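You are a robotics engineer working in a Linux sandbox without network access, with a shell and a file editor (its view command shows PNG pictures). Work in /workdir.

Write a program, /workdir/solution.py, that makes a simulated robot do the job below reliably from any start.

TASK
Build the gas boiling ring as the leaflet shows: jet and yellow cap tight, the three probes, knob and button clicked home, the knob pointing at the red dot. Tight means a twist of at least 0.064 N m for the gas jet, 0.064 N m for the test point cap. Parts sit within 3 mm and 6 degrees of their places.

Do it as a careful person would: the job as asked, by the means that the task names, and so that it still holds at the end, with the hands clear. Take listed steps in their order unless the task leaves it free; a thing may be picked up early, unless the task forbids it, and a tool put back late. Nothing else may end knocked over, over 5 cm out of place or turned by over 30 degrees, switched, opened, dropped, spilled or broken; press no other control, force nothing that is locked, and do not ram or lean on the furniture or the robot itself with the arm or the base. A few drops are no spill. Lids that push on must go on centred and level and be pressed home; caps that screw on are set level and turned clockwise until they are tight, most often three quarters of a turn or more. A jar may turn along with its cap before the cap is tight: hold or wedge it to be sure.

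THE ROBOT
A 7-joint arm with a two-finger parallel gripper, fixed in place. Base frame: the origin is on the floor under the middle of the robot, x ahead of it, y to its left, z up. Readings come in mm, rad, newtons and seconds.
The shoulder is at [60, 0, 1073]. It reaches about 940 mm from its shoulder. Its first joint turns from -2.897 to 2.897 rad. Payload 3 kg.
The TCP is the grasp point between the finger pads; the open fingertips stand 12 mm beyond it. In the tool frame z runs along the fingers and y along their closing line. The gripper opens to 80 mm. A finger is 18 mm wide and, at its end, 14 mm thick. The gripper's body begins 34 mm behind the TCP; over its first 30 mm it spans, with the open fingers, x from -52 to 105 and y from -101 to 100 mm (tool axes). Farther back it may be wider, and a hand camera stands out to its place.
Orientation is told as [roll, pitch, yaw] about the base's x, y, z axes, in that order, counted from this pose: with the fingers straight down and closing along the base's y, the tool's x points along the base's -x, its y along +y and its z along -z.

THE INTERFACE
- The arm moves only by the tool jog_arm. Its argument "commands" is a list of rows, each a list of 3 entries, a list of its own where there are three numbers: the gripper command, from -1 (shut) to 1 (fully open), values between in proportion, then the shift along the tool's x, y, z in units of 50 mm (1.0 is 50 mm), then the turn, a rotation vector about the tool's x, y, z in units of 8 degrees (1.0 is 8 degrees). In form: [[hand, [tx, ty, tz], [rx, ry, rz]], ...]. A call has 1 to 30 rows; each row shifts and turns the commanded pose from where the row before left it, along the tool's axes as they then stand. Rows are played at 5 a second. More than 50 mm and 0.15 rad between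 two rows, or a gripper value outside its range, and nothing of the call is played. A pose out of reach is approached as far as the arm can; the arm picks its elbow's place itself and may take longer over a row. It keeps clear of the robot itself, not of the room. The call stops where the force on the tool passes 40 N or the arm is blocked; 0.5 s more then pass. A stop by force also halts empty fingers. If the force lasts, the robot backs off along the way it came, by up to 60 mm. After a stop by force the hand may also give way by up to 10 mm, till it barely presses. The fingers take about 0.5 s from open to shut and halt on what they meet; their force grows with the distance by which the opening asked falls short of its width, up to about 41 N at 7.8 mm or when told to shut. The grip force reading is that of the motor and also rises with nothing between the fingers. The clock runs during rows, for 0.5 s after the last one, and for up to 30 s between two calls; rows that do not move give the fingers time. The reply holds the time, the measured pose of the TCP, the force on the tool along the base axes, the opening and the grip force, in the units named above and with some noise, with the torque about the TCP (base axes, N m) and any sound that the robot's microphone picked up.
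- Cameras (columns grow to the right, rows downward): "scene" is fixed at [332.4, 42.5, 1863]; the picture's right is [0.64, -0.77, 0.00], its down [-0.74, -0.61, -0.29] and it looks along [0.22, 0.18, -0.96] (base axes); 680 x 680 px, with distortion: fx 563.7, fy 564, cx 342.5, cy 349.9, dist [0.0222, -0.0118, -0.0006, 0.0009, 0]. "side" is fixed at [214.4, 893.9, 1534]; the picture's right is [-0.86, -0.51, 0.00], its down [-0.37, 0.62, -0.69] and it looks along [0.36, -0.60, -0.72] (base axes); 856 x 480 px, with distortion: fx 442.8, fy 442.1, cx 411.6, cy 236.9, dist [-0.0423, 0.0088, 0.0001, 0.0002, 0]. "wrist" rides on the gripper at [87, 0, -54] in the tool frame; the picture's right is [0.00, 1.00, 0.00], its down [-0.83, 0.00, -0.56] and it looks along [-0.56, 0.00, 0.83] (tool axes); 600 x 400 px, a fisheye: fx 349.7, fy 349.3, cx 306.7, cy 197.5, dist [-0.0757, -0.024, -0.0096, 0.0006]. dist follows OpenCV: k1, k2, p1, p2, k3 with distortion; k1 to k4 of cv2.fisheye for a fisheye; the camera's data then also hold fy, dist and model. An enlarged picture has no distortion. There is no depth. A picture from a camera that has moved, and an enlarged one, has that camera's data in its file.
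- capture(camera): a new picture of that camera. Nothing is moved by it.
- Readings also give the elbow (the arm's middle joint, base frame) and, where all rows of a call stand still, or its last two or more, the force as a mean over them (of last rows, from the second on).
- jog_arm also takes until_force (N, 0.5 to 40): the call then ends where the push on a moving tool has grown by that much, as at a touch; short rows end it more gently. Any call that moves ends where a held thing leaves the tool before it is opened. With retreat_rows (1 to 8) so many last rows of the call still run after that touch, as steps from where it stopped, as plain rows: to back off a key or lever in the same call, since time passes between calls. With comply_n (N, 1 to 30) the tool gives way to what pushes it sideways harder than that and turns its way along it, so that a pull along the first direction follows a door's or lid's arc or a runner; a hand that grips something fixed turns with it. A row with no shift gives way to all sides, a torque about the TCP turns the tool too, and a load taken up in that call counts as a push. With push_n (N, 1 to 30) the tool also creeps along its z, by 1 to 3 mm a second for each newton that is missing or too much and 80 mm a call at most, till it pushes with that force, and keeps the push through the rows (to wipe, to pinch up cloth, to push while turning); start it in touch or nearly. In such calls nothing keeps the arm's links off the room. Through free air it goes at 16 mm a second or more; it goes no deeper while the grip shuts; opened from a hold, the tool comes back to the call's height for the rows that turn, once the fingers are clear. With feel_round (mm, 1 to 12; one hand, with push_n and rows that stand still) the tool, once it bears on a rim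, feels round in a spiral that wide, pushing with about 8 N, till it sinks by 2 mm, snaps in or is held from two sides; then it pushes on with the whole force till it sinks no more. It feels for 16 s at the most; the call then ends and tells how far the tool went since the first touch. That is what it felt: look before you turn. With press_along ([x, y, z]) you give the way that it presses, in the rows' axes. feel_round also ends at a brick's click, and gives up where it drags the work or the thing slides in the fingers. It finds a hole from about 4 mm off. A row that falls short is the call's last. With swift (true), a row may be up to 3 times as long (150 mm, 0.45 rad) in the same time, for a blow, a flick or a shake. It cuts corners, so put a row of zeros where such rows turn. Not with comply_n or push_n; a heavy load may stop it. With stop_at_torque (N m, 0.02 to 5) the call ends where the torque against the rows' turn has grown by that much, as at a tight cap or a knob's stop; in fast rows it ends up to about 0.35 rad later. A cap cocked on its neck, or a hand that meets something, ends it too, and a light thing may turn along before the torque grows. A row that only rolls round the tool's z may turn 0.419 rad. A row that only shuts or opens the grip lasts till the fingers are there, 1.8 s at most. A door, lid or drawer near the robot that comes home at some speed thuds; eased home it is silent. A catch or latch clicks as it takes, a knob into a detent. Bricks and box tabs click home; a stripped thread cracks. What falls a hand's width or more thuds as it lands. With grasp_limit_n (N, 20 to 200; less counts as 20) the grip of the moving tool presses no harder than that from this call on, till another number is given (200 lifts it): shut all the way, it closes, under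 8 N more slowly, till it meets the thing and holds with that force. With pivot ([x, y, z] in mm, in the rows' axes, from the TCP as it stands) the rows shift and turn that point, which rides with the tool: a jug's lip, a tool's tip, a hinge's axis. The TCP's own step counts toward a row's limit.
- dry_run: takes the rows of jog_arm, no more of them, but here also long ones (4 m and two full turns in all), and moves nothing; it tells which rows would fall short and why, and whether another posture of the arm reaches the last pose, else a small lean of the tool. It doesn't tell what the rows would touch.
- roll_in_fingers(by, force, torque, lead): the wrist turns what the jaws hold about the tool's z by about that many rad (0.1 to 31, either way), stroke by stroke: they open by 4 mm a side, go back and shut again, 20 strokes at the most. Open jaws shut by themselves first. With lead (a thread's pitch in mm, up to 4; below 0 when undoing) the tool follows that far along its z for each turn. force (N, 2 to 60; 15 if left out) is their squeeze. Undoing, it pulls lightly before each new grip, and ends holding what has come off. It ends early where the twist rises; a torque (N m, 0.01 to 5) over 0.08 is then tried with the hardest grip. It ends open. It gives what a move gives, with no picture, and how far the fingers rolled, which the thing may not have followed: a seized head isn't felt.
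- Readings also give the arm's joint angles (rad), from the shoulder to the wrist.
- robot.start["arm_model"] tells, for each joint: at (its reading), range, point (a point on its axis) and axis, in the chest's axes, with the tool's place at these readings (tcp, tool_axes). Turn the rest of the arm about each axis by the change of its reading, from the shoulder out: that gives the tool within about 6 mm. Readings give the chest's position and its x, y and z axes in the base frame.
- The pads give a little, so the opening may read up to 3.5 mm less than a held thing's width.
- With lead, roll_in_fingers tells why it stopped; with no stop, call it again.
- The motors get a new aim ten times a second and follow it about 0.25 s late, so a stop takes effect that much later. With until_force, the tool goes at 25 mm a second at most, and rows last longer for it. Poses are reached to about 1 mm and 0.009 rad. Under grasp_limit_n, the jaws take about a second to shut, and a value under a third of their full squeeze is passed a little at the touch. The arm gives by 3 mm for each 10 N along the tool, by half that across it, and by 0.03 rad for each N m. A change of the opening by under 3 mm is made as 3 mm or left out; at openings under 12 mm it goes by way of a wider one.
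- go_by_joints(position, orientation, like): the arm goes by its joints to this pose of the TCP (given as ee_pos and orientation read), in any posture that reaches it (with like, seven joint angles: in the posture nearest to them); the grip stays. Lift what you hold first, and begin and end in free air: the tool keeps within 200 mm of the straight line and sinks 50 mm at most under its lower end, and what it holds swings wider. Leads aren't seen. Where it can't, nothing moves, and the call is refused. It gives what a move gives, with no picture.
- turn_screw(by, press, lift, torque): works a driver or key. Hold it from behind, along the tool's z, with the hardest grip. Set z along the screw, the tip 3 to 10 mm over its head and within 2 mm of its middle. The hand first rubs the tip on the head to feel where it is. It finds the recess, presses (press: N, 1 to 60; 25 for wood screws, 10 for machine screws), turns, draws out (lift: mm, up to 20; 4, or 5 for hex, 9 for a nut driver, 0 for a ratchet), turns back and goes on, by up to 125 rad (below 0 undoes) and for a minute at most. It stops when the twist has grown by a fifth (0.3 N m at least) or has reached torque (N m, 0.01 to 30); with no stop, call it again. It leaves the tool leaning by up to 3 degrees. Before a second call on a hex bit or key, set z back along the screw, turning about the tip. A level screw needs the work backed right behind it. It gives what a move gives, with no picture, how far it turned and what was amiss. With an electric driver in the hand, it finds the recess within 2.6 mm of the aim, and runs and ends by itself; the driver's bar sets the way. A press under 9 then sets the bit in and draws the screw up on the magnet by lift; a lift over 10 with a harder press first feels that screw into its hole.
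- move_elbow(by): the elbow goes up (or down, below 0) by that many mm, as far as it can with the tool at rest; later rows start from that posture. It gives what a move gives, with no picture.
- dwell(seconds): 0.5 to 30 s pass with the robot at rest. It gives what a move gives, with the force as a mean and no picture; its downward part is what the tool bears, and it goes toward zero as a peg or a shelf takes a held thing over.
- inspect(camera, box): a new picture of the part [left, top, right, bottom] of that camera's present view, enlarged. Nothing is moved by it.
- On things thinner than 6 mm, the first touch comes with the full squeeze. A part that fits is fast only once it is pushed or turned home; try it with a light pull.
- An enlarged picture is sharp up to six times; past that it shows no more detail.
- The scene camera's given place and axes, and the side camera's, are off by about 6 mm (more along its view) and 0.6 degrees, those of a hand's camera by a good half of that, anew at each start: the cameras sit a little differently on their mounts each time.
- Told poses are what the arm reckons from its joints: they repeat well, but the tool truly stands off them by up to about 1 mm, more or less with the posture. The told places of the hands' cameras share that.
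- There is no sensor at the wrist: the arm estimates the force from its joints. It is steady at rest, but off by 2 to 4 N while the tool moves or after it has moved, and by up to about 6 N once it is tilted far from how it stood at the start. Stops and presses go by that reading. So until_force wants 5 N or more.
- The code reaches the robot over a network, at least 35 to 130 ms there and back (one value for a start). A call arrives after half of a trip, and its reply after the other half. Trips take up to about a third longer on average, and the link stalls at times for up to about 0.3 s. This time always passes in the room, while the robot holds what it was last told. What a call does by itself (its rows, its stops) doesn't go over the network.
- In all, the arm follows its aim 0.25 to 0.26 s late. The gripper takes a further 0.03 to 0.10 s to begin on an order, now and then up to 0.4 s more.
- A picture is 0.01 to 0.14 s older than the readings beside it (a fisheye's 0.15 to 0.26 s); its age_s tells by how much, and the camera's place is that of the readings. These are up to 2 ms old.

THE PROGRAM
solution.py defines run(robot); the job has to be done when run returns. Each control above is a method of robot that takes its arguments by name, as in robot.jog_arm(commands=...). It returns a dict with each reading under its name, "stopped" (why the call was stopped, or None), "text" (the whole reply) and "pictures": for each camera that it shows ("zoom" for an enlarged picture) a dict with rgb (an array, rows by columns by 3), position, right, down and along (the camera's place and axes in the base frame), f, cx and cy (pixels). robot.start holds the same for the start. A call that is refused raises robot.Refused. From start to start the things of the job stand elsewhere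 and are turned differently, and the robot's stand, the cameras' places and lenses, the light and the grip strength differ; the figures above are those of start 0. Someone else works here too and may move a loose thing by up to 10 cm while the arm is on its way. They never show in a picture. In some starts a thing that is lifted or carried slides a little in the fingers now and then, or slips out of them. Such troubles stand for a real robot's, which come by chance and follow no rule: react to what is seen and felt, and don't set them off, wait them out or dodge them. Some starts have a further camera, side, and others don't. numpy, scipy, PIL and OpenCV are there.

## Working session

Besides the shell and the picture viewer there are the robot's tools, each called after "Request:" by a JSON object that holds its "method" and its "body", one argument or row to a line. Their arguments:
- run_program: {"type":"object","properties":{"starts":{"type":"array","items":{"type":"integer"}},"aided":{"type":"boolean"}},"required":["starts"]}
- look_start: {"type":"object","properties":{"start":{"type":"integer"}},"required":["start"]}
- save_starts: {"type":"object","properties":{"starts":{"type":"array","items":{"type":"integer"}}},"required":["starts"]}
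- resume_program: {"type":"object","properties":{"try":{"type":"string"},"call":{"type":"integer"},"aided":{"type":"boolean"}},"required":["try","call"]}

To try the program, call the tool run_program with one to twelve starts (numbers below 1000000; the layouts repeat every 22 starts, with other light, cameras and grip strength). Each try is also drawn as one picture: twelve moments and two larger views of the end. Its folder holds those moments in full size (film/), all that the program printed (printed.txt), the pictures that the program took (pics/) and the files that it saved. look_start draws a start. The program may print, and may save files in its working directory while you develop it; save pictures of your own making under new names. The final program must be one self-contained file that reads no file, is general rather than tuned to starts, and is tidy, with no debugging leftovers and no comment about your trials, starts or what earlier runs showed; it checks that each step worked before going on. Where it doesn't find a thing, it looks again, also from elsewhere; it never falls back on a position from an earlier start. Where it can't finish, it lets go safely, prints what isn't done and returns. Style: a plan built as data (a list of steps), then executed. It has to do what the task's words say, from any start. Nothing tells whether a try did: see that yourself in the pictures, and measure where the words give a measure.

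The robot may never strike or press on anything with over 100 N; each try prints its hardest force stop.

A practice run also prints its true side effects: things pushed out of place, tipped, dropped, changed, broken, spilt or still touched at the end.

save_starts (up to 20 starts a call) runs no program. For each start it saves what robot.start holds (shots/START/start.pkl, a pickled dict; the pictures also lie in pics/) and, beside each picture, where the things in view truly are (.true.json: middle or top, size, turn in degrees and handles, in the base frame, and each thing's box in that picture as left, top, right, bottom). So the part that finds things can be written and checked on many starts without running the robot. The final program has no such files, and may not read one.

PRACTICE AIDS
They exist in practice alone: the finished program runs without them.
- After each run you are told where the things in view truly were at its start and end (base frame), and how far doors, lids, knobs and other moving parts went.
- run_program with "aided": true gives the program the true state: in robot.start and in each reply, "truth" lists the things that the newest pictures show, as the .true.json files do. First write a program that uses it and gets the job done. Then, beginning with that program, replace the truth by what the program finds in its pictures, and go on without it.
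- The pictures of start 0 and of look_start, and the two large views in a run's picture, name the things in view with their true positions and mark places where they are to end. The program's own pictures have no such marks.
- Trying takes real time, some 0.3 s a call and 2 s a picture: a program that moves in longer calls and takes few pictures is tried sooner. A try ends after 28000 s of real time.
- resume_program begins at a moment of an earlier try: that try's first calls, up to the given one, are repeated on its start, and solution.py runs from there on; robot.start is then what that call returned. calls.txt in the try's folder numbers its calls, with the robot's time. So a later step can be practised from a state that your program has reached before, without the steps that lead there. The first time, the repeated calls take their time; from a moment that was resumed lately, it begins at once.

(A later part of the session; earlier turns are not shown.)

Request:
{"method": "run_program", "body": {
  "starts": [100,101,102,103,104,105,106,107]
}}

```text
start 100: the program ran to its end; ended at 1380 s after 623 calls; force stops 1, the hardest at 40 N; side effects: none; picture: runs/055_start100/film.png
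truly, at the start (base frame, mm): gas boiling ring middle [370.0, 589.0, 788.0], turned -41.0 degrees; spill ring middle [178.0, 835.0, 757.0], turned -46.0 degrees; burner body middle [-5.0, 832.0, 770.0], turned -157.0 degrees; flame ring middle [69.0, 729.0, 757.0], turned -46.0 degrees; burner cap middle [130.0, 666.0, 756.0], turned -46.0 degrees; pan rest middle [590.0, 513.0, 787.0], turned 49.0 degrees; pan rest middle [635.0, 474.0, 787.0], turned 49.0 degrees; pan rest middle [681.0, 435.0, 787.0], turned 49.0 degrees; pan rest middle [726.0, 396.0, 787.0], turned 49.0 degrees; knob bezel middle [544.0, 217.0, 751.0], turned -47.0 degrees; gas jet middle [769.0, 276.0, 747.0], turned -96.0 degrees; igniter middle [571.0, 400.0, 774.0], turned -41.0 degrees; thermocouple middle [613.0, 364.0, 776.0], turned -41.0 degrees; pilot burner middle [529.0, 435.0, 773.0], turned -41.0 degrees; gas knob middle [459.0, 322.0, 762.0], turned -128.0 degrees; spark button middle [596.0, 306.0, 756.0], turned -41.0 degrees
truly, at the end (base frame, mm): gas boiling ring middle [370.0, 588.0, 788.0], turned -41.0 degrees; spill ring middle [379.0, 600.0, 819.0], turned 69.0 degrees; burner body middle [379.0, 600.0, 832.0], turned -167.0 degrees; flame ring middle [379.0, 601.0, 856.0], turned -134.0 degrees; burner cap middle [379.0, 600.0, 868.0], turned -121.0 degrees; pan rest middle [457.0, 606.0, 849.0], turned 4.0 degrees; pan rest middle [374.0, 677.0, 849.0], turned 94.0 degrees; pan rest middle [302.0, 595.0, 849.0], turned -176.0 degrees; pan rest middle [385.0, 522.0, 849.0], turned -86.0 degrees; knob bezel middle [289.0, 496.0, 814.0], turned 134.0 degrees; gas jet middle [380.0, 600.0, 832.0], turned 139.0 degrees; igniter middle [346.0, 629.0, 837.0],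 turned -16.0 degrees; thermocouple middle [351.0, 566.0, 838.0], turned -20.0 degrees; pilot burner middle [413.0, 571.0, 835.0], turned 67.0 degrees; gas knob middle [290.0, 496.0, 833.0], turned -41.0 degrees; spark button middle [350.0, 444.0, 822.0], turned -121.0 degrees
pan rest 1: the arm was stopped: stopped in row 5: the held thing left the tool; the commanded pose is now the measured one
The boiling ring is built.

start 101: the program ran to its end; ended at 1057 s after 520 calls; force stops 0; side effects: none; picture: runs/055_start101/film.png
truly, at the start (base frame, mm): gas boiling ring middle [625.0, 201.0, 788.0], turned -93.0 degrees; spill ring middle [643.0, 501.0, 757.0], turned -92.0 degrees; burner body middle [456.0, 706.0, 762.0], turned 137.0 degrees; flame ring middle [486.0, 522.0, 757.0], turned -58.0 degrees; burner cap middle [460.0, 400.0, 756.0], turned 86.0 degrees; pan rest middle [714.0, -18.0, 787.0], turned -1.0 degrees; pan rest middle [712.0, -78.0, 787.0], turned -1.0 degrees; pan rest middle [711.0, -138.0, 787.0], turned -1.0 degrees; pan rest middle [709.0, -198.0, 787.0], turned -1.0 degrees; knob bezel middle [683.0, -266.0, 744.0], turned -157.0 degrees; gas jet middle [553.0, -262.0, 747.0], turned 50.0 degrees; igniter middle [614.0, -75.0, 774.0], turned -91.0 degrees; thermocouple middle [612.0, -130.0, 776.0], turned -91.0 degrees; pilot burner middle [615.0, -20.0, 773.0], turned -91.0 degrees; gas knob middle [516.0, -118.0, 762.0], turned 1.0 degrees; spark button middle [581.0, -167.0, 756.0], turned -62.0 degrees
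truly, at the end (base frame, mm): gas boiling ring middle [625.0, 200.0, 788.0], turned -93.0 degrees; spill ring middle [641.0, 199.0, 819.0], turned 15.0 degrees; burner body middle [641.0, 199.0, 832.0], turned 134.0 degrees; flame ring middle [641.0, 199.0, 856.0], turned -132.0 degrees; burner cap middle [641.0, 198.0, 868.0], turned 80.0 degrees; pan rest middle [692.0, 142.0, 849.0], turned -48.0 degrees; pan rest middle [698.0, 251.0, 849.0], turned 42.0 degrees; pan rest middle [589.0, 257.0, 849.0], turned 132.0 degrees; pan rest middle [583.0, 148.0, 849.0], turned -138.0 degrees; knob bezel middle [503.0, 208.0, 814.0], turned 118.0 degrees; gas jet middle [640.0, 200.0, 832.0], turned -167.0 degrees; igniter middle [643.0, 243.0, 837.0], turned 176.0 degrees; thermocouple middle [596.0, 202.0, 838.0], turned -33.0 degrees; pilot burner middle [638.0, 156.0, 835.0], turned 4.0 degrees; gas knob middle [504.0, 207.0, 833.0], turned -94.0 degrees; spark button middle [499.0, 128.0, 822.0], turned 21.0 degrees
The boiling ring is built.

start 102: the program ran to its end; ended at 1155 s after 551 calls; force stops 0; side effects: none; picture: runs/055_start102/film.png
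truly, at the start (base frame, mm): gas boiling ring middle [610.0, 244.0, 788.0], turned -86.0 degrees; spill ring middle [664.0, 553.0, 757.0], turned -123.0 degrees; burner body middle [452.0, 662.0, 770.0], turned 93.0 degrees; flame ring middle [433.0, 566.0, 756.0], turned 153.0 degrees; burner cap middle [459.0, 456.0, 756.0], turned 82.0 degrees; pan rest middle [688.0, 39.0, 787.0], turned -4.0 degrees; pan rest middle [684.0, -21.0, 787.0], turned -4.0 degrees; pan rest middle [680.0, -80.0, 787.0], turned -4.0 degrees; pan rest middle [676.0, -140.0, 787.0], turned -4.0 degrees; knob bezel middle [423.0, -20.0, 749.0], turned 82.0 degrees; gas jet middle [634.0, -248.0, 747.0], turned 27.0 degrees; igniter middle [586.0, -14.0, 774.0], turned -94.0 degrees; thermocouple middle [582.0, -69.0, 776.0], turned -94.0 degrees; pilot burner middle [589.0, 41.0, 773.0], turned -94.0 degrees; gas knob middle [502.0, -10.0, 762.0], turned -103.0 degrees; spark button middle [526.0, -91.0, 756.0], turned -94.0 degrees
truly, at the end (base frame, mm): gas boiling ring middle [610.0, 243.0, 788.0], turned -86.0 degrees; spill ring middle [625.0, 245.0, 819.0], turned -3.0 degrees; burner body middle [624.0, 245.0, 832.0], turned 69.0 degrees; flame ring middle [625.0, 245.0, 856.0], turned 40.0 degrees; burner cap middle [624.0, 245.0, 868.0], turned -17.0 degrees; pan rest middle [683.0, 194.0, 849.0], turned -41.0 degrees; pan rest middle [675.0, 304.0, 849.0], turned 49.0 degrees; pan rest middle [565.0, 295.0, 849.0], turned 139.0 degrees; pan rest middle [574.0, 186.0, 849.0], turned -131.0 degrees; knob bezel middle [487.0, 234.0, 814.0], turned -131.0 degrees; gas jet middle [625.0, 245.0, 832.0], turned 21.0 degrees; igniter middle [621.0, 288.0, 837.0], turned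 176.0 degrees; thermocouple middle [581.0, 241.0, 838.0], turned 166.0 degrees; pilot burner middle [628.0, 201.0, 835.0], turned 7.0 degrees; gas knob middle [488.0, 234.0, 833.0], turned -83.0 degrees; spark button middle [494.0, 154.0, 822.0], turned -54.0 degrees
gas jet: the gas jet is not seen in the fingers
The boiling ring is built.

start 103: the program ran to its end; ended at 1150 s after 565 calls; force stops 0; side effects: none; picture: runs/055_start103/film.png
truly, at the start (base frame, mm): gas boiling ring middle [555.0, 290.0, 788.0], turned -90.0 degrees; spill ring middle [575.0, 621.0, 757.0], turned 177.0 degrees; burner body middle [384.0, 732.0, 766.0], turned 168.0 degrees; flame ring middle [394.0, 580.0, 757.0], turned -123.0 degrees; burner cap middle [418.0, 475.0, 756.0], turned 103.0 degrees; pan rest middle [654.0, 87.0, 787.0], turned -1.0 degrees; pan rest middle [653.0, 27.0, 787.0], turned -1.0 degrees; pan rest middle [652.0, -33.0, 787.0], turned -1.0 degrees; pan rest middle [651.0, -93.0, 787.0], turned -1.0 degrees; knob bezel middle [396.0, 65.0, 750.0], turned 51.0 degrees; gas jet middle [600.0, -173.0, 747.0], turned 159.0 degrees; igniter middle [555.0, 29.0, 774.0], turned -91.0 degrees; thermocouple middle [554.0, -26.0, 776.0], turned -91.0 degrees; pilot burner middle [556.0, 84.0, 773.0], turned -91.0 degrees; gas knob middle [396.0, -15.0, 760.0], turned 68.0 degrees; spark button middle [498.0, -50.0, 756.0], turned -91.0 degrees
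truly, at the end (base frame, mm): gas boiling ring middle [555.0, 290.0, 788.0], turned -90.0 degrees; spill ring middle [571.0, 291.0, 819.0], turned -94.0 degrees; burner body middle [570.0, 290.0, 832.0], turned 143.0 degrees; flame ring middle [571.0, 291.0, 856.0], turned 168.0 degrees; burner cap middle [571.0, 291.0, 868.0], turned -137.0 degrees; pan rest middle [625.0, 235.0, 849.0], turned -45.0 degrees; pan rest middle [625.0, 344.0, 849.0], turned 45.0 degrees; pan rest middle [515.0, 344.0, 849.0], turned 135.0 degrees; pan rest middle [515.0, 235.0, 849.0], turned -135.0 degrees; knob bezel middle [432.0, 290.0, 814.0], turned -176.0 degrees; gas jet middle [570.0, 290.0, 832.0], turned 165.0 degrees; igniter middle [570.0, 334.0, 837.0], turned 173.0 degrees; thermocouple middle [526.0, 290.0, 838.0], turned 175.0 degrees; pilot burner middle [570.0, 246.0, 835.0], turned 22.0 degrees; gas knob middle [433.0, 289.0, 833.0], turned -91.0 degrees; spark button middle [433.0, 209.0, 822.0], turned 23.0 degrees
gas jet: the hand has no room to set the gas jet down
The boiling ring is built.

start 104: the program ran to its end; ended at 386 s after 264 calls; force stops 0; side effects: ring jet is still touched; picture: runs/055_start104/film.png
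truly, at the start (base frame, mm): gas boiling ring middle [347.0, 549.0, 788.0], turned -40.0 degrees; spill ring middle [121.0, 755.0, 757.0], turned 50.0 degrees; burner body middle [-103.0, 736.0, 770.0], turned -60.0 degrees; flame ring middle [7.0, 666.0, 757.0], turned -37.0 degrees; burner cap middle [50.0, 540.0, 749.0], turned -157.0 degrees; pan rest middle [546.0, 438.0, 787.0], turned 47.0 degrees; pan rest middle [590.0, 397.0, 787.0], turned 47.0 degrees; pan rest middle [634.0, 356.0, 787.0], turned 47.0 degrees; pan rest middle [677.0, 315.0, 787.0], turned 47.0 degrees; knob bezel middle [398.0, 316.0, 752.0], turned -10.0 degrees; gas jet middle [640.0, 160.0, 747.0], turned -150.0 degrees; igniter middle [522.0, 326.0, 774.0], turned -43.0 degrees; thermocouple middle [563.0, 288.0, 776.0], turned -43.0 degrees; pilot burner middle [482.0, 363.0, 773.0], turned -43.0 degrees; gas knob middle [484.0, 252.0, 762.0], turned -18.0 degrees; spark button middle [543.0, 231.0, 756.0], turned -43.0 degrees
truly, at the end (base frame, mm): gas boiling ring middle [347.0, 549.0, 788.0], turned -40.0 degrees; spill ring middle [121.0, 755.0, 757.0], turned 50.0 degrees; burner body middle [-103.0, 736.0, 770.0], turned -60.0 degrees; flame ring middle [7.0, 666.0, 757.0], turned -37.0 degrees; burner cap middle [50.0, 540.0, 749.0], turned -157.0 degrees; pan rest middle [546.0, 438.0, 787.0], turned 47.0 degrees; pan rest middle [590.0, 397.0, 787.0], turned 47.0 degrees; pan rest middle [634.0, 356.0, 787.0], turned 47.0 degrees; pan rest middle [677.0, 315.0, 787.0], turned 47.0 degrees; knob bezel middle [398.0, 316.0, 752.0], turned -10.0 degrees; gas jet middle [354.0, 489.0, 1065.0], turned 167.0 degrees; igniter middle [522.0, 326.0, 774.0], turned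 -43.0 degrees; thermocouple middle [563.0, 288.0, 776.0], turned -43.0 degrees; pilot burner middle [482.0, 363.0, 773.0], turned -43.0 degrees; gas knob middle [484.0, 252.0, 762.0], turned -18.0 degrees; spark button middle [543.0, 231.0, 756.0], turned -43.0 degrees
gas jet: go_by_joints was refused: it found no way there; nothing moved
gas jet: go_by_joints was refused: it found no way there; nothing moved
gas jet: the gas jet was not put aside
gas jet: the gas jet was not put aside
gas jet: the gas jet was not put aside
gas jet: the gas jet was not put aside
gas jet: the gas jet was not put aside
gas jet: the gas jet was not put aside
gas jet: the gas jet was not put aside
gas jet: the gas jet was not put aside
gas jet: the gas jet was not put aside
gas jet: the gas jet was not put aside
gas jet: the gas jet was not put aside
gas jet: the gas jet was not put aside
gas jet: the gas jet was not put aside
gas jet: the gas jet was not put aside
withdrawing: the gas jet was not put aside
withdrawing: the gas jet was not put aside
withdrawing: the gas jet was not put aside
Not done: gas jet, test point cap, igniter, thermocouple, pilot burner, spill ring, burner body, flame ring, burner cap, pan rest 1, pan rest 2, pan rest 3, pan rest 4, knob bezel, gas knob, spark button

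start 105: the program ran to its end; ended at 1164 s after 557 calls; force stops 0; side effects: none; picture: runs/055_start105/film.png
truly, at the start (base frame, mm): gas boiling ring middle [577.0, 197.0, 788.0], turned -84.0 degrees; spill ring middle [613.0, 473.0, 757.0], turned -120.0 degrees; burner body middle [533.0, 654.0, 766.0], turned 61.0 degrees; flame ring middle [430.0, 552.0, 757.0], turned -119.0 degrees; burner cap middle [413.0, 435.0, 756.0], turned -172.0 degrees; pan rest middle [638.0, -25.0, 787.0], turned 0.0 degrees; pan rest middle [638.0, -85.0, 787.0], turned 0.0 degrees; pan rest middle [638.0, -145.0, 787.0], turned 0.0 degrees; pan rest middle [638.0, -205.0, 787.0], turned 0.0 degrees; knob bezel middle [370.0, -233.0, 749.0], turned 115.0 degrees; gas jet middle [505.0, -284.0, 747.0], turned -136.0 degrees; igniter middle [540.0, -85.0, 774.0], turned -90.0 degrees; thermocouple middle [540.0, -140.0, 776.0], turned -90.0 degrees; pilot burner middle [540.0, -30.0, 773.0], turned -90.0 degrees; gas knob middle [450.0, -34.0, 762.0], turned -175.0 degrees; spark button middle [485.0, -165.0, 756.0], turned -90.0 degrees
truly, at the end (base frame, mm): gas boiling ring middle [577.0, 197.0, 788.0], turned -83.0 degrees; spill ring middle [593.0, 199.0, 819.0], turned -70.0 degrees; burner body middle [593.0, 199.0, 832.0], turned 138.0 degrees; flame ring middle [593.0, 199.0, 856.0], turned -102.0 degrees; burner cap middle [594.0, 198.0, 868.0], turned 122.0 degrees; pan rest middle [653.0, 151.0, 849.0], turned -38.0 degrees; pan rest middle [641.0, 260.0, 849.0], turned 52.0 degrees; pan rest middle [532.0, 247.0, 849.0], turned 142.0 degrees; pan rest middle [544.0, 139.0, 849.0], turned -128.0 degrees; knob bezel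 middle [456.0, 183.0, 814.0], turned 136.0 degrees; gas jet middle [592.0, 199.0, 832.0], turned 82.0 degrees; igniter middle [587.0, 243.0, 837.0], turned 169.0 degrees; thermocouple middle [548.0, 194.0, 838.0], turned -22.0 degrees; pilot burner middle [597.0, 155.0, 835.0], turned 12.0 degrees; gas knob middle [456.0, 184.0, 833.0], turned -82.0 degrees; spark button middle [465.0, 104.0, 822.0], turned -6.0 degrees
The boiling ring is built.

start 106: the program ran to its end; ended at 1171 s after 550 calls; force stops 0; side effects: none; picture: runs/055_start106/film.png
truly, at the start (base frame, mm): gas boiling ring middle [598.0, -258.0, 788.0], turned -135.0 degrees; spill ring middle [843.0, -72.0, 757.0], turned -135.0 degrees; burner body middle [909.0, 110.0, 762.0], turned -57.0 degrees; flame ring middle [694.0, 92.0, 754.0], turned 41.0 degrees; burner cap middle [597.0, -26.0, 753.0], turned -141.0 degrees; pan rest middle [505.0, -469.0, 787.0], turned -45.0 degrees; pan rest middle [462.0, -512.0, 787.0], turned -45.0 degrees; pan rest middle [420.0, -554.0, 787.0], turned -45.0 degrees; pan rest middle [377.0, -596.0, 787.0], turned -45.0 degrees; knob bezel middle [375.0, -273.0, 750.0], turned -27.0 degrees; gas jet middle [337.0, -605.0, 755.0], turned 136.0 degrees; igniter middle [392.0, -442.0, 774.0], turned -135.0 degrees; thermocouple middle [354.0, -481.0, 776.0], turned -135.0 degrees; pilot burner middle [431.0, -403.0, 773.0], turned -135.0 degrees; gas knob middle [332.0, -406.0, 762.0], turned 82.0 degrees; spark button middle [297.0, -460.0, 756.0], turned -135.0 degrees
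truly, at the end (base frame, mm): gas boiling ring middle [597.0, -258.0, 788.0], turned -135.0 degrees; spill ring middle [608.0, -270.0, 819.0], turned -26.0 degrees; burner body middle [608.0, -269.0, 832.0], turned -57.0 degrees; flame ring middle [609.0, -269.0, 856.0], turned -80.0 degrees; burner cap middle [609.0, -269.0, 868.0], turned -153.0 degrees; pan rest middle [608.0, -346.0, 849.0], turned -90.0 degrees; pan rest middle [685.0, -268.0, 849.0], turned 0.0 degrees; pan rest middle [608.0, -191.0, 849.0], turned 90.0 degrees; pan rest middle [530.0, -269.0, 849.0], turned -180.0 degrees; knob bezel middle [510.0, -172.0, 814.0], turned -135.0 degrees; gas jet middle [608.0, -269.0, 832.0], turned 116.0 degrees; igniter middle [639.0, -238.0, 837.0], turned 135.0 degrees; thermocouple middle [577.0, -238.0, 838.0], turned 121.0 degrees; pilot burner middle [577.0, -300.0, 835.0], turned -25.0 degrees; gas knob middle [511.0, -172.0, 833.0], turned -136.0 degrees; spark button middle [454.0, -229.0, 822.0], turned -103.0 degrees
spark button: the spark button is no longer where it was seen
The boiling ring is built.

start 107: the program ran to its end; ended at 1451 s after 666 calls; force stops 1, the hardest at 40 N; side effects: none; picture: runs/055_start107/film.png
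truly, at the start (base frame, mm): gas boiling ring middle [641.0, 227.0, 788.0], turned 87.0 degrees; spill ring middle [696.0, 518.0, 757.0], turned -97.0 degrees; burner body middle [543.0, 678.0, 767.0], turned -5.0 degrees; flame ring middle [499.0, 529.0, 757.0], turned 123.0 degrees; burner cap middle [502.0, 413.0, 756.0], turned -27.0 degrees; pan rest middle [738.0, 18.0, 787.0], turned 1.0 degrees; pan rest middle [739.0, -42.0, 787.0], turned 1.0 degrees; pan rest middle [741.0, -102.0, 787.0], turned 1.0 degrees; pan rest middle [742.0, -162.0, 787.0], turned 1.0 degrees; knob bezel middle [473.0, 15.0, 749.0], turned -134.0 degrees; gas jet middle [756.0, -248.0, 747.0], turned 17.0 degrees; igniter middle [641.0, -44.0, 774.0], turned -89.0 degrees; thermocouple middle [642.0, -99.0, 776.0], turned -89.0 degrees; pilot burner middle [640.0, 10.0, 773.0], turned -89.0 degrees; gas knob middle [524.0, -94.0, 762.0], turned -168.0 degrees; spark button middle [588.0, -126.0, 756.0], turned -89.0 degrees
truly, at the end (base frame, mm): gas boiling ring middle [641.0, 227.0, 788.0], turned 87.0 degrees; spill ring middle [626.0, 228.0, 819.0], turned -142.0 degrees; burner body middle [626.0, 228.0, 832.0], turned -98.0 degrees; flame ring middle [627.0, 228.0, 856.0], turned 16.0 degrees; burner cap middle [626.0, 227.0, 868.0], turned 49.0 degrees; pan rest middle [574.0, 286.0, 849.0], turned 132.0 degrees; pan rest middle [569.0, 176.0, 849.0], turned -138.0 degrees; pan rest middle [678.0, 170.0, 849.0], turned -48.0 degrees; pan rest middle [684.0, 280.0, 849.0], turned 42.0 degrees; knob bezel middle [763.0, 221.0, 814.0], turned -172.0 degrees; gas jet middle [626.0, 228.0, 832.0], turned -3.0 degrees; igniter middle [624.0, 184.0, 837.0], turned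 -39.0 degrees; thermocouple middle [670.0, 226.0, 838.0], turned -57.0 degrees; pilot burner middle [629.0, 272.0, 835.0], turned 11.0 degrees; gas knob middle [763.0, 220.0, 833.0], turned 87.0 degrees; spark button middle [768.0, 300.0, 822.0], turned 166.0 degrees
gas jet: the hand has no room to set the gas jet down
gas jet: the hand has no room to set the gas jet down
gas jet: the hand has no room to set the gas jet down
knob bezel: the knob bezel stays 3.6 mm over its seat
knob bezel: the arm was stopped: stopped in row 1: the force on the tool passed its limit at 40 N (the readings are from after the stop); the commanded pose is now the measured one
knob bezel: the hand has no room to set the knob bezel down
knob bezel: the hand has no room to set the knob bezel down
knob bezel: the knob bezel stays 4.2 mm over its seat
gas knob: the gas knob is no longer where it was seen
The boiling ring is built.
```

```bash
cd /workdir; tail -n +18 runs/055_start104/trace.txt | cut -c1-200 | head -70; tail -n +40 runs/055_start104/calls.txt | head -40 | tr '\n' ';'
```

```text
[30]       spill ring 0.52 at [120.9 756.6 756.4] tilt 1
[30]       pan rest 0.52 at [677.7 314.3 788. ] tilt 0
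[30]       gas jet 0.52 at [641.1 159.7 748.3] tilt 90
[30]       pilot burner 0.51 at [482.2 364.3 772.8] tilt 1
[30]       spark button 0.50 at [543.6 231.2 755.9] tilt 3
[30]       test point cap 0.46 at [540.2  67.8 747.3] tilt 3
[30]       burner body 0.44 at [-113.7  738.9  762. ] tilt 1
[30]       thermocouple 0.39 at [562.2 288.7 775.8] tilt 0
[30]       igniter 0.37 at [522.4 326.5 774.3] tilt 0
[31] MEMORY 336
[32]   refine thermocouple True 0.44 at [563.4 287.6 775.5] tilt 0
[33] MEMORY 356
[34]   refine igniter True 0.56 at [522.9 325.6 774.6] tilt 1
[36]   refine gas jet True 0.62 at [640.6 159.8 748. ] tilt 90
[36]   plan none
[36]   HALT [249.2 501.8 810.6] [0. 0. 1.]
[36]   plan cost 26.3 at [-10.5  -1.7  15.5] hold lean 56 tool x [ 0.2 -0.8  0.6] z [ 0.1 -0.6 -0.8]
[39]   refine gas jet True 0.68 at [640.7 159.6 748.3] tilt 90
[39]   plan cost 26.3 at [-10.5  -1.7  15.5] hold lean 56 tool x [ 0.2 -0.8  0.6] z [ 0.1 -0.6 -0.8]
[44]   lower 0.4 [-0.4 -0.2] F [-1.0, 2.3, 2.6]
[45]   grasp 15.4/20.0 gap 14 skew 0.3 [ 6.7  1.7 17.5]
[48]     jog_arm {} [256.1, 493.3, 877.3] F [1.4, -0.2, -0.8] w 15.4 ['out of reach, approached as far as the arm can: row 10 (row 10: joint 7 at its end (1 is at the shoulder); short by 5.0 mm and 0.
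[49]     jog_arm {} [248.0, 494.5, 862.7] F [1.1, -0.9, 1.0] w 15.4 ['out of reach, approached as far as the arm can: row 2 (row 2: joint 7 at its end (1 is at the shoulder); short by 15.0 mm and 0.08
[50]   gauge [ 0.3 -1.9  1.1] [ 0.2 -0.4 -0.3] 0.40 0.40 n30 at [258.9 497.1 856.3] tilt 3
[51]     jog_arm {} [247.7, 493.4, 869.5] F [0.9, -0.3, 0.4] w 15.4 ['out of reach, approached as far as the arm can: row 2 (row 2: joint 7 at its end (1 is at the shoulder); short by 7.0 mm and 0.017
[52]     jog_arm {} [249.4, 492.7, 892.5] F [0.8, 1.7, 0.7] w 15.4 ['out of reach, approached as far as the arm can: row 2 (row 2: joint 7 at its end (1 is at the shoulder); short by 22.0 mm and 0.035
[52] HITCH go_by_joints was refused: it found no way there; nothing moved
[53]   RECOVERED True
[61]   lower 1.2 [ 0.1 -0.3] F [0.7, -1.4, 5.1]
[62]   REVIEWED ['gas jet', 'test point cap', 'igniter']
[65]   refine gas jet True 0.54 at [411.4 482.1 818.6] tilt 90
[65]   plan none
[65]   HALT [ 38.4 600.7 747.8] [0. 0. 1.]
[65]   plan cost 31.0 at [-11.1  -1.9  14.8] hold lean 49 tool x [ 0.  -0.7  0.7] z [ 0.2 -0.7 -0.7]
[68]   refine gas jet True 0.76 at [411.  482.5 818.5] tilt 90
[68]   plan none
[69] MEMORY 379
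[70]   refine gas jet True 0.59 at [411.2 482.6 818.5] tilt 90
[70]   plan none
[70]   HALT [249.2 501.8 810.6] [0. 0. 1.]
[70]   plan cost 11.0 at [-8.5  0.  16.5] hold lean 50 tool x [ 0.5 -0.5  0.6] z [ 0.5 -0.4 -0.8]
[73]   refine gas jet True 0.78 at [411.3 482.7 818.5] tilt 90
[73]   plan cost 11.0 at [-8.5  0.  16.5] hold lean 50 tool x [ 0.6 -0.5  0.6] z [ 0.5 -0.4 -0.8]
[74] MEMORY 399
[78]   lower 0.0 [-0.  -0.7] F [-0.3, 0.3, 1.9]
[79]   grasp 15.8/16 gap 16 skew 0.0 [ 6.8 -0.4 16.8]
[82]     jog_arm {} [246.4, 500.6, 867.3] F [-1.4, -1.4, 1.1] w 15.8 ['out of reach, approached as far as the arm can: row 5 (row 5: joint 7 at its end (1 is at the shoulder); short by 2.0 mm and 0.08
[83]     jog_arm {} [244.8, 499.1, 861.7] F [-0.1, -1.4, -0.1] w 15.8 ['out of reach, approached as far as the arm can: row 1 (row 1: joint 7 at its end (1 is at the shoulder); short by 3.0 mm and 0.0
[84]   gauge [-1.1  0.5  0.1] [ 0.1  0.  -0.1] 0.45 0.45 n30 at [253.9 501.3 856.5] tilt 7
[85]     jog_arm {} [244.8, 498.0, 884.0] F [-0.1, -1.8, 0.1] w 15.8 ['out of reach, approached as far as the arm can: row 2 (row 2: joint 7 at its end (1 is at the shoulder); short by 25.0 mm and 0.0
[85] HITCH go_by_joints was refused: it found no way there; nothing moved
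[86]     jog_arm {} [244.4, 497.1, 892.8] F [-1.4, -1.8, 1.0] w 15.8 ['out of reach, approached as far as the arm can: row 2 (row 2: joint 7 at its end (1 is at the shoulder); short by 12.0 mm and 0.0
[86]   RECOVERED True
[87]     jog_arm {} [244.3, 495.8, 901.8] F [-1.2, -0.7, 0.9] w 15.8 ['out of reach, approached as far as the arm can: row 1 (row 1: joint 7 at its end (1 is at the shoulder); short by 13.0 mm and 0.0
[87] HITCH go_by_joints was refused: it found no way there; nothing moved
[88]     jog_arm {} [246.4, 495.4, 899.7] F [-1.3, -0.3, 1.5] w 15.8 ['out of reach, approached as far as the arm can: row 1 (row 1: joint 7 at its end (1 is at the shoulder); short by 5.0 mm and 0.07
[89]     jog_arm {} [317.9, 486.6, 878.6] F [2.1, 0.2, 0.8] w 15.8 ['out of reach, approached as far as the arm can: row 6 (row 6: joint 5 at its end (1 is at the shoulder); short by 12.0 mm and 0.105
[90] HITCH go_by_joints was refused: it found no way there; nothing moved
[91]     jog_arm {} [356.4, 488.7, 975.0] F [0.2, 1.0, 1.3] w 15.8 ['out of reach, approached as far as the arm can: row 12 (row 12: joint 5, 6, 7 at its end (1 is at the shoulder); short by 5.0 mm an
[92]     move_elbow {} [356.2, 488.7, 975.2] F [0.1, 0.9, 1.3] w 15.8 []
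[93]     jog_arm {} [355.8, 489.9, 972.9] F [0.5, 0.6, 0.8] w 15.8 ['out of reach, approached as far as the arm can: row 1 (row 1: joint 5, 6, 7 at its end (1 is at the shoulder); short by 12.0 mm and
[94]     jog_arm {} [355.8, 489.9, 980.9] F [0.6, -0.8, -0.4] w 15.8 ['out of reach, approached as far as the arm can: row 1 (row 1: joint 5, 6, 7 at its end (1 is at the shoulder); short by 11.0 mm a
[94] HITCH go_by_joints was refused: it found no way there; nothing moved
[94] HITCH the gas jet was not put aside
[95]     jog_arm {} [354.4, 488.8, 989.6] F [0.5, -1.3, 1.3] w 15.8 ['out of reach, approached as far as the arm can: row 2 (row 2: joint 5, 6, 7 at its end (1 is at the shoulder); short by 12.0 mm an
[95]   RECOVERED True
[96]     jog_arm {} [354.0, 487.8, 998.0] F [0.2, -0.9, 1.3] w 15.8 ['out of reach, approached as far as the arm can: row 1 (row 1: joint 5, 6, 7 at its end (1 is at the shoulder); short by 12.0 mm an
[96] HITCH go_by_joints was refused: it found no way there; nothing moved
[96] HITCH the hand has no room to set the gas jet down
[97]     jog_arm {} [354.3, 487.8, 995.8] F [0.0, -0.9, 1.6] w 15.8 ['out of reach, approached as far as the arm can: row 1 (row 1: joint 5, 6, 7 at its end (1 is at the shoulder); short by 5.0 mm and
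40 125.4 s jog_arm;41 126.8 s jog_arm;42 128.1 s jog_arm;43 129.9 s jog_arm;44 131.4 s jog_arm;45 132.8 s jog_arm;46 134.2 s jog_arm;47 140.9 s jog_arm;48 143.8 s jog_arm;49 144.8 s jog_arm;50 144.8 s inspect;51 146.2 s jog_arm;52 147.2 s jog_arm;53 148.3 s dwell;54 150.2 s jog_arm;55 157.2 s jog_arm;56 159.6 s jog_arm;57 160.7 s jog_arm;58 161.9 s jog_arm;59 163.3 s jog_arm;60 164.8 s jog_arm;61 166.8 s jog_arm;62 168.3 s jog_arm;63 169.5 s jog_arm;64 170.8 s jog_arm;65 174.3 s jog_arm;66 174.4 s inspect;67 185.9 s jog_arm;68 187.1 s jog_arm;69 187.1 s inspect;70 193.7 s jog_arm;71 193.8 s inspect;72 205.6 s jog_arm;73 206.8 s jog_arm;74 206.8 s inspect;75 211.4 s jog_arm;76 212.7 s jog_arm;77 214.5 s jog_arm;78 216.5 s jog_arm;79 217.8 s jog_arm;
```

```bash
cd /workdir && awk '/STEP gas jet/{exit} {print}' runs/055_start107/trace.txt | tail -n +24 | cut -c1-190; echo ...; awk '/STEP pan rest 4/{f=1} f{print} /STEP gas knob/{exit}' runs/055_start107/trace.txt | cut -c1-190
```

```text
[24]       thermocouple 0.32 at [642.4 -98.8 775.3] tilt 2
[25] MEMORY 346
[27]   refine igniter True 0.49 at [641.9 -43.  774. ] tilt 2
[28] MEMORY 368
[29]   refine thermocouple True 0.48 at [642.7 -98.6 775. ] tilt 1
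[31]   refine gas jet True 0.55 at [ 756.3 -248.   747.5] tilt 90
[31]   plan none
[31]   HALT [600.3 149.8 818.6] [-0. -1.  0.]
[31]   plan cost 13.3 at [-7. -0. 12.] hold lean 90 tool x [ 0.3 -1.  -0. ] z [-0. -0. -1.]
[34]   refine gas jet False 0.55 at [ 756.3 -248.   747.5] tilt 90
[36]   refine gas jet True 0.54 at [ 756.5 -247.6  747.4] tilt 90
[36]   plan cost 13.3 at [-7.  0. 12.] hold lean 90 tool x [ 0.3 -1.   0. ] z [-0. -0. -1.]
[37] MEMORY 385
[41]   lower 0.1 [-0.6  0.7] F [-1.3, -0.7, 2.6]
[42]   grasp 15.8/16 gap 16 skew 0.0 [-11.1  -0.4   7.2]
[50]   lower 0.7 [0.1 0.4] F [-0.7, -1.3, 3.5]
[54]   refine gas jet True 0.66 at [600.4 141.5 816.5] tilt 90
[54]   plan cost 5.1 at [-7. -0. 12.] hold lean 30 tool x [ 0.  -0.5 -0.9] z [-0.   0.9 -0.5]
[57]   refine gas jet True 0.54 at [600.5 161.1 818.1] tilt 90
[57]   plan cost 6.0 at [-5.5  0.  19.5] hold lean 30 tool x [ 0.  -0.5 -0.9] z [-0.   0.9 -0.5]
[60]   refine gas jet False 0.54 at [600.5 161.1 818.1] tilt 90
[62]   refine gas jet True 0.52 at [600.9 140.9 818.1] tilt 90
[62]   plan cost 4.8 at [-7.  0. 12.] hold lean 30 tool x [ 0.  -0.5 -0.9] z [-0.   0.9 -0.5]
[63] MEMORY 421
[65]   refine gas jet True 0.54 at [600.  161.9 818.2] tilt 91
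[65]   plan cost 6.3 at [-7.   0.  19.5] hold lean 30 tool x [ 0.  -0.5 -0.9] z [-0.   0.9 -0.5]
[68]   refine gas jet True 0.15 at [600.3 154.8 820.1] tilt 0
[69] MEMORY 461
[73]   lower -0.4 [ 0.3 -0. ] F [-1.5, -0.7, 1.0]
[74]   grasp 15.8/16 gap 16 skew 0.0 [11.5  0.3  9.3]
[75] HITCH the hand has no room to set the gas jet down
[76]   RECOVERED True
[78]   gauge [-4.1  0.8  0.2] [-0.4 -8.6  0.7] 0.04 0.19 n180 at [529.5 233.6 912.5] tilt 9
[78] HITCH the hand has no room to set the gas jet down
[79]   RECOVERED True
[79] HITCH the hand has no room to set the gas jet down
[80]   RECOVERED True
[86]     jog_arm {'until_force': 7.0} [601.3, 137.3, 824.8] F [-0.3, -1.6, 0.6] w 15.8 ['stopped in row 6: touch']
[86]   lower 4.9 [0.1 0.4] F [-0.3, -1.6, 0.6]
[87]   REVIEWED ['gas jet', 'test point cap', 'igniter']
[90]   refine gas jet True 0.62 at [602.5 125.2 817.2] tilt 90
[90]   plan cost 5.0 at [-7.  0. 12.] hold lean 30 tool x [-0.  -0.5 -0.9] z [ 0.   0.9 -0.5]
[93]   refine gas jet True 0.53 at [603.  125.1 817.5] tilt 92
[93]   plan cost 4.9 at [-7.  0. 12.] hold lean 30 tool x [ 0.  -0.5 -0.9] z [-0.   0.9 -0.5]
[98]   lower -0.6 [0.2 0.3] F [-0.1, -1.6, 0.7]
[99]   grasp 16.2/16 gap 16 skew 0.0 [-0.4  0.3 13.2]
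[102]   gauge [ 0.6 -0.1 -0.3] [-0.1  0.  -0. ] 0.30 0.34 n210 at [626.7 228.6 866.8] tilt 0
[102]      base 0.55 [ 0.4 -0.2 -0.2]
[107]   lower 0.8 [0.2 0.2] F [0.0, 0.2, 2.6]
[108]   gauge [ 0.1 -0.1 -0.2] [0.2 0.  0.1] 0.39 0.46 n30 at [627.  228.5 846.7] tilt 0
[108]      base 0.56 [ 0.1  0.1 -0. ]
[111]     jog_arm {'until_force': 7.0} [625.9, 235.2, 841.5] F [-0.4, -0.8, 0.9] w 16.2 ['stopped in row 5: touch']
[111]   lower 10.6 [0.4 0.3] F [-0.4, -0.8, 0.9]
[112]     jog_arm {'push_n': 8, 'feel_round': 4} [624.4, 234.9, 837.2] F [0.9, -0.2, 1.2] w 16.2 ['stopped in row 12: it sank and bears again, or is held from two sides']
[112]   offered [-0.1  1.   4.3]
[117]      base 0.51 [-0.1  0.2 -0.3]
[122]   lower -0.7 [0.4 0.6] F [-0.4, -0.2, 2.1]
[123]     roll_in_fingers {} [625.8, 227.7, 837.1] F [-0.8, 1.2, 1.1] w 26.7 []
[124]     roll_in_fingers {} [625.6, 227.8, 837.2] F [0.0, -0.1, 1.0] w 24.4 ['stopped: the twist at the wrist rose to the torque asked for']
[125]     roll_in_fingers {} [625.6, 227.9, 837.3] F [-0.6, 0.0, 1.0] w 24.4 ['stopped: the twist at the wrist rose to the torque asked for']
[127]      base 0.53 [-0.2  0.1 -0.3]
[127]   seat gas jet [ 0.2 -0.2 -0.3] [-0.4 -0.6 -0.4] 0.54
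...
[486] STEP pan rest 4 True clock 1067 real 1974
[488]   refine knob bezel True 0.58 at [473.   15.3 749.5] tilt 11
[488]   plan cost 2.9 at [ 0.   0.  12.8] hold lean 0 tool x [-1.  -0.1 -0.2] z [ 0.2  0.  -1. ]
[491]   refine knob bezel True 0.55 at [473.1  15.5 748.5] tilt 11
[491]   plan cost 3.0 at [-0.  -0.  12.8] hold lean 0 tool x [-1.  -0.  -0.2] z [ 0.2  0.  -1. ]
[496]   lower -0.3 [ 0.7 -0.2] F [-0.6, 0.4, 1.3]
[497]   grasp 54.1/56 gap 16 skew 0.0 [ 0.5  0.3 12.2]
[501]   gauge [ 0.  -0.2 -0.4] [ 0.  0. -0.] 0.38 0.42 n10 at [763.3 222.  857. ] tilt 0
[501]      base 0.37 [ 1.6 -0.4  0.7]
[506]   lower -0.3 [-0.2  0.1] F [0.4, -0.5, 1.3]
[507]   gauge [ 0.1 -0.  -0.2] [-0.2 -0.  -0. ] 0.37 0.37 n10 at [764.5 220.8 828. ] tilt 0
[507]      base 0.37 [-0.5  0.2  0.6]
[511]     jog_arm {'until_force': 7.0} [763.4, 220.5, 826.1] F [-2.2, 0.3, 2.4] w 53.8 ['stopped in row 4: touch']
[511]   lower 6.0 [ 0.1 -0.3] F [-2.2, 0.3, 2.4]
[514]   lower 5.6 [0.3 0.1] F [-9.9, -2.6, 18.3]
[514] HITCH the knob bezel stays 3.6 mm over its seat
[515]     jog_arm {} [763.9, 220.9, 822.7] F [-0.8, 0.8, 2.6] w 52.5 ['stopped in row 1: the force on the tool passed its limit at 40 N (the readings are from after the stop)']
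[515] HITCH the arm was stopped: stopped in row 1: the force on the tool passed its limit at 40 N (the readings are from after the stop); the commanded pose is now the measured one
[516]   RECOVERED True
[518]   gauge [-1.1 -0.  -2. ] [-0.6 -4.8  0. ] 0.11 0.47 n10 at [512.8 459.7 782.9] tilt 5
[518] HITCH the hand has no room to set the knob bezel down
[519]   RECOVERED True
[519] HITCH the hand has no room to set the knob bezel down
[520]   RECOVERED True
[526]   lower 2.8 [0.  0.5] F [-1.8, -0.5, 5.8]
[530]      base 0.45 [-1.5 -0.3  0.5]
[530]   seat pan rest 4 [-0.4  1.1 -3.9] [0.6 0.6 0.8] 0.41
[530]   seat pan rest 3 [-0.1  1.6 -1.8] [ 0.7 -0.1  0.5] 0.41
[530]   seat pan rest 2 [ 0.8 -1.  -1.9] [-1.1 -1.5 -0.3] 0.36
[530]   seat pan rest 1 [-0.4 -1.1 -4.1] [-0.3  0.4 -0.7] 0.46
[532]   seat pan rest 1 [ 1.1 -1.3 -1.6] [-0.9 -2.2  0. ] 0.45
[532]   seat burner cap [ 0.  -0.6 -3.2] [ 0.9 -1.2 -0. ] 0.61
[532]   seat spill ring [ 0.   0.1 -2. ] [ 0.1 -0.  -1.7] 0.46
[532]   REVIEWED ['knob bezel', 'gas knob', 'spark button']
[534]   refine knob bezel True 0.55 at [620.6 470.4 751.7] tilt 0
[534]   plan cost 2.2 at [ 0.   0.  12.8] hold lean 0 tool x [-0.4 -0.9 -0. ] z [ 0.  0. -1.]
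[537]   refine knob bezel True 0.58 at [620.4 470.3 751.8] tilt 0
[537]   plan cost 2.3 at [ 0.   0.  12.8] hold lean 0 tool x [-0.3 -1.  -0. ] z [-0.  0. -1.]
[542]   lower 0.2 [-0.1  0.1] F [0.1, -0.9, 2.5]
[543]   grasp 54.1/56 gap 16 skew 0.0 [ 0.1 -0.1 13. ]
[546]   gauge [0.  0.2 0.2] [-0.3  0.   0. ] 0.41 0.41 n10 at [763.6 221.  856.7] tilt 0
[546]      base 0.32 [1.6 0.5 0.4]
[551]   lower 0.4 [ 0.1 -0.2] F [-0.5, -0.4, 2.1]
[552]   gauge [ 0.1 -0.1 -0.1] [ 0. -0.  0.] 0.38 0.40 n10 at [764.2 221.2 828.2] tilt 0
[552]      base 0.37 [ 0.  -0.3  0.5]
[555]     jog_arm {'until_force': 7.0} [764.2, 220.8, 828.4] F [0.6, 0.1, 2.4] w 54.1 ['stopped in row 6: touch']
[555]   lower 7.0 [0.2 0.1] F [0.6, 0.1, 2.4]
[558]   lower 6.2 [0.1 0. ] F [-8.6, -2.5, 20.6]
[558] HITCH the knob bezel stays 4.2 mm over its seat
[559]   RECOVERED True
[562]   gauge [-2.5  0.2  1.3] [ -0.6 -11.7   0. ] 0.07 0.32 n10 at [512.9 459.7 778.3] tilt 12
[567]   gauge [ 0.4 -0.2 -0.3] [-0.3  0.  -0.1] 0.43 0.48 n10 at [763.9 220.7 856. ] tilt 0
[567]      base 0.46 [-0.9 -0.  -0.1]
[572]   lower -0.3 [-0.3 -0. ] F [-0.2, 0.4, 3.0]
[573]   gauge [ 0.1  0.1 -0.1] [-0.1  0.  -0. ] 0.41 0.47 n10 at [762.9 221.1 827.1] tilt 0
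[573]      base 0.51 [-0.3 -0.  -0.1]
[577]   lower 2.4 [0.9 0.1] F [-1.8, -1.7, 6.2]
[577]   offered [ 0.2 -0.9  0.4]
[580]      base 0.45 [-0.   0.1 -0.2]
[580]   seat knob bezel [ 0.4 -0.4 -1.2] [-0.6  0.2  0.8] 0.49
[580] STEP knob bezel True clock 1225 real 2197
[582]   refine gas knob True 0.48 at [524.9 -92.9 761.5] tilt 1
[582]   plan cost 0.6 at [-0.  0. 26.] hold lean 0 tool x [-0.3  1.   0. ] z [ 0.  0. -1.]
[585]   refine gas knob False 0.48 at [524.9 -92.9 761.5] tilt 1
[588]   refine gas knob False 0.48 at [524.9 -92.9 761.5] tilt 1
[588] HITCH the gas knob is no longer where it was seen
[590]   RECOVERED False
[592]      base 0.44 [ 0.  -0.6  0.9]
[592]   seat knob bezel [ 0.2 -0.4 -5.3] [-0.4  1.1  0.6] 0.48
[594]   seat knob bezel [ 1.  -0.7 -0.3] [ 0.2  0.4 -0.2] 0.43
[594]   seat pan rest 4 [ 1.4  0.7 -0.7] [ 1.  -2.5 -0.7] 0.43
[594]   seat pan rest 3 [ 1.9 -1.  -0.8] [-1.3 -3.1  0.5] 0.43
[594]   seat pan rest 2 [ 0.5 -0.9 -1.2] [-0.8 -0.7 -0.6] 0.38
[594]   seat pan rest 1 [ 0.2  0.4 -2.1] [ 0.2 -0.3  0.7] 0.39
[594]   seat burner cap [-0.6  0.2 -2.9] [-0.5  0.8  0.5] 0.46
[594]   seat spill ring [-0.5  0.4 -2.5] [1.5 0.7 0.2] 0.47
[594]   REVIEWED ['gas knob', 'spark button']
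[597]   refine gas knob False 0.48 at [524.9 -92.9 761.5] tilt 1
[599] find_parts 98s wanted 1 found 1
[599]       gas knob 0.54 at [ 543.6 -155.1  760.1] tilt 3
[601]   refine gas knob True 0.45 at [ 541.2 -155.8  762.2] tilt 0
[601]   plan cost 0.5 at [ 0.  0. 26.] hold lean 0 tool x [-0.2  1.  -0. ] z [-0. -0. -1.]
[605]   refine gas knob True 0.45 at [ 541.7 -155.7  762.4] tilt 0
[605]   plan cost 0.6 at [-0.  0. 26.] hold lean 0 tool x [-0.2  1.  -0. ] z [ 0. -0. -1.]
[610]   lower -0.1 [-0.4  0.2] F [0.4, 0.0, 2.5]
[611]   grasp 11.2/10 gap 16 skew 0.0 [-0.2  0.4 25.9]
[615]   gauge [ 0.  -0.4  0.4] [0.3 0.  1.2] 0.34 0.35 n10 at [762.6 221.  868. ] tilt 0
[615]      base 0.32 [ 1.3  1.3 -0.1]
[620]   lower -0.1 [-0.7 -0.1] F [-0.6, -0.4, 1.2]
[621]   gauge [ 0.1 -0.  -0. ] [ 0.1  0.  -0.1] 0.35 0.36 n10 at [763.4 221.2 846.5] tilt 0
[621]      base 0.35 [ 0.3 -0.6  0.3]
[624]     jog_arm {'until_force': 7.0} [765.0, 221.5, 854.5] F [-0.6, 0.3, 0.3] w 11.2 ['stopped in row 4: touch']
[624]   lower 11.6 [0.3 0.4] F [-0.6, 0.3, 0.3]
[625]     jog_arm {'push_n': 8, 'feel_round': 4} [763.4, 220.7, 845.9] F [-0.6, 0.2, 2.3] w 11.2 ['stopped in row 12: it sank and bears again, or is held from two sides']
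[625]   offered [-0.4  1.2  1. ]
[626]     jog_arm {'push_n': 30} [763.1, 220.8, 844.7] F [-12.5, -4.2, 28.9] w 11.2 ['heard: snap']
[630]      base 0.36 [ 0.  -0.5  0.8]
[630]   seat gas knob [ 0.7  0.9 -0.4] [ 0.4  0.  -0.1] 0.42
[630] STEP gas knob True clock 1390 real 2474
```

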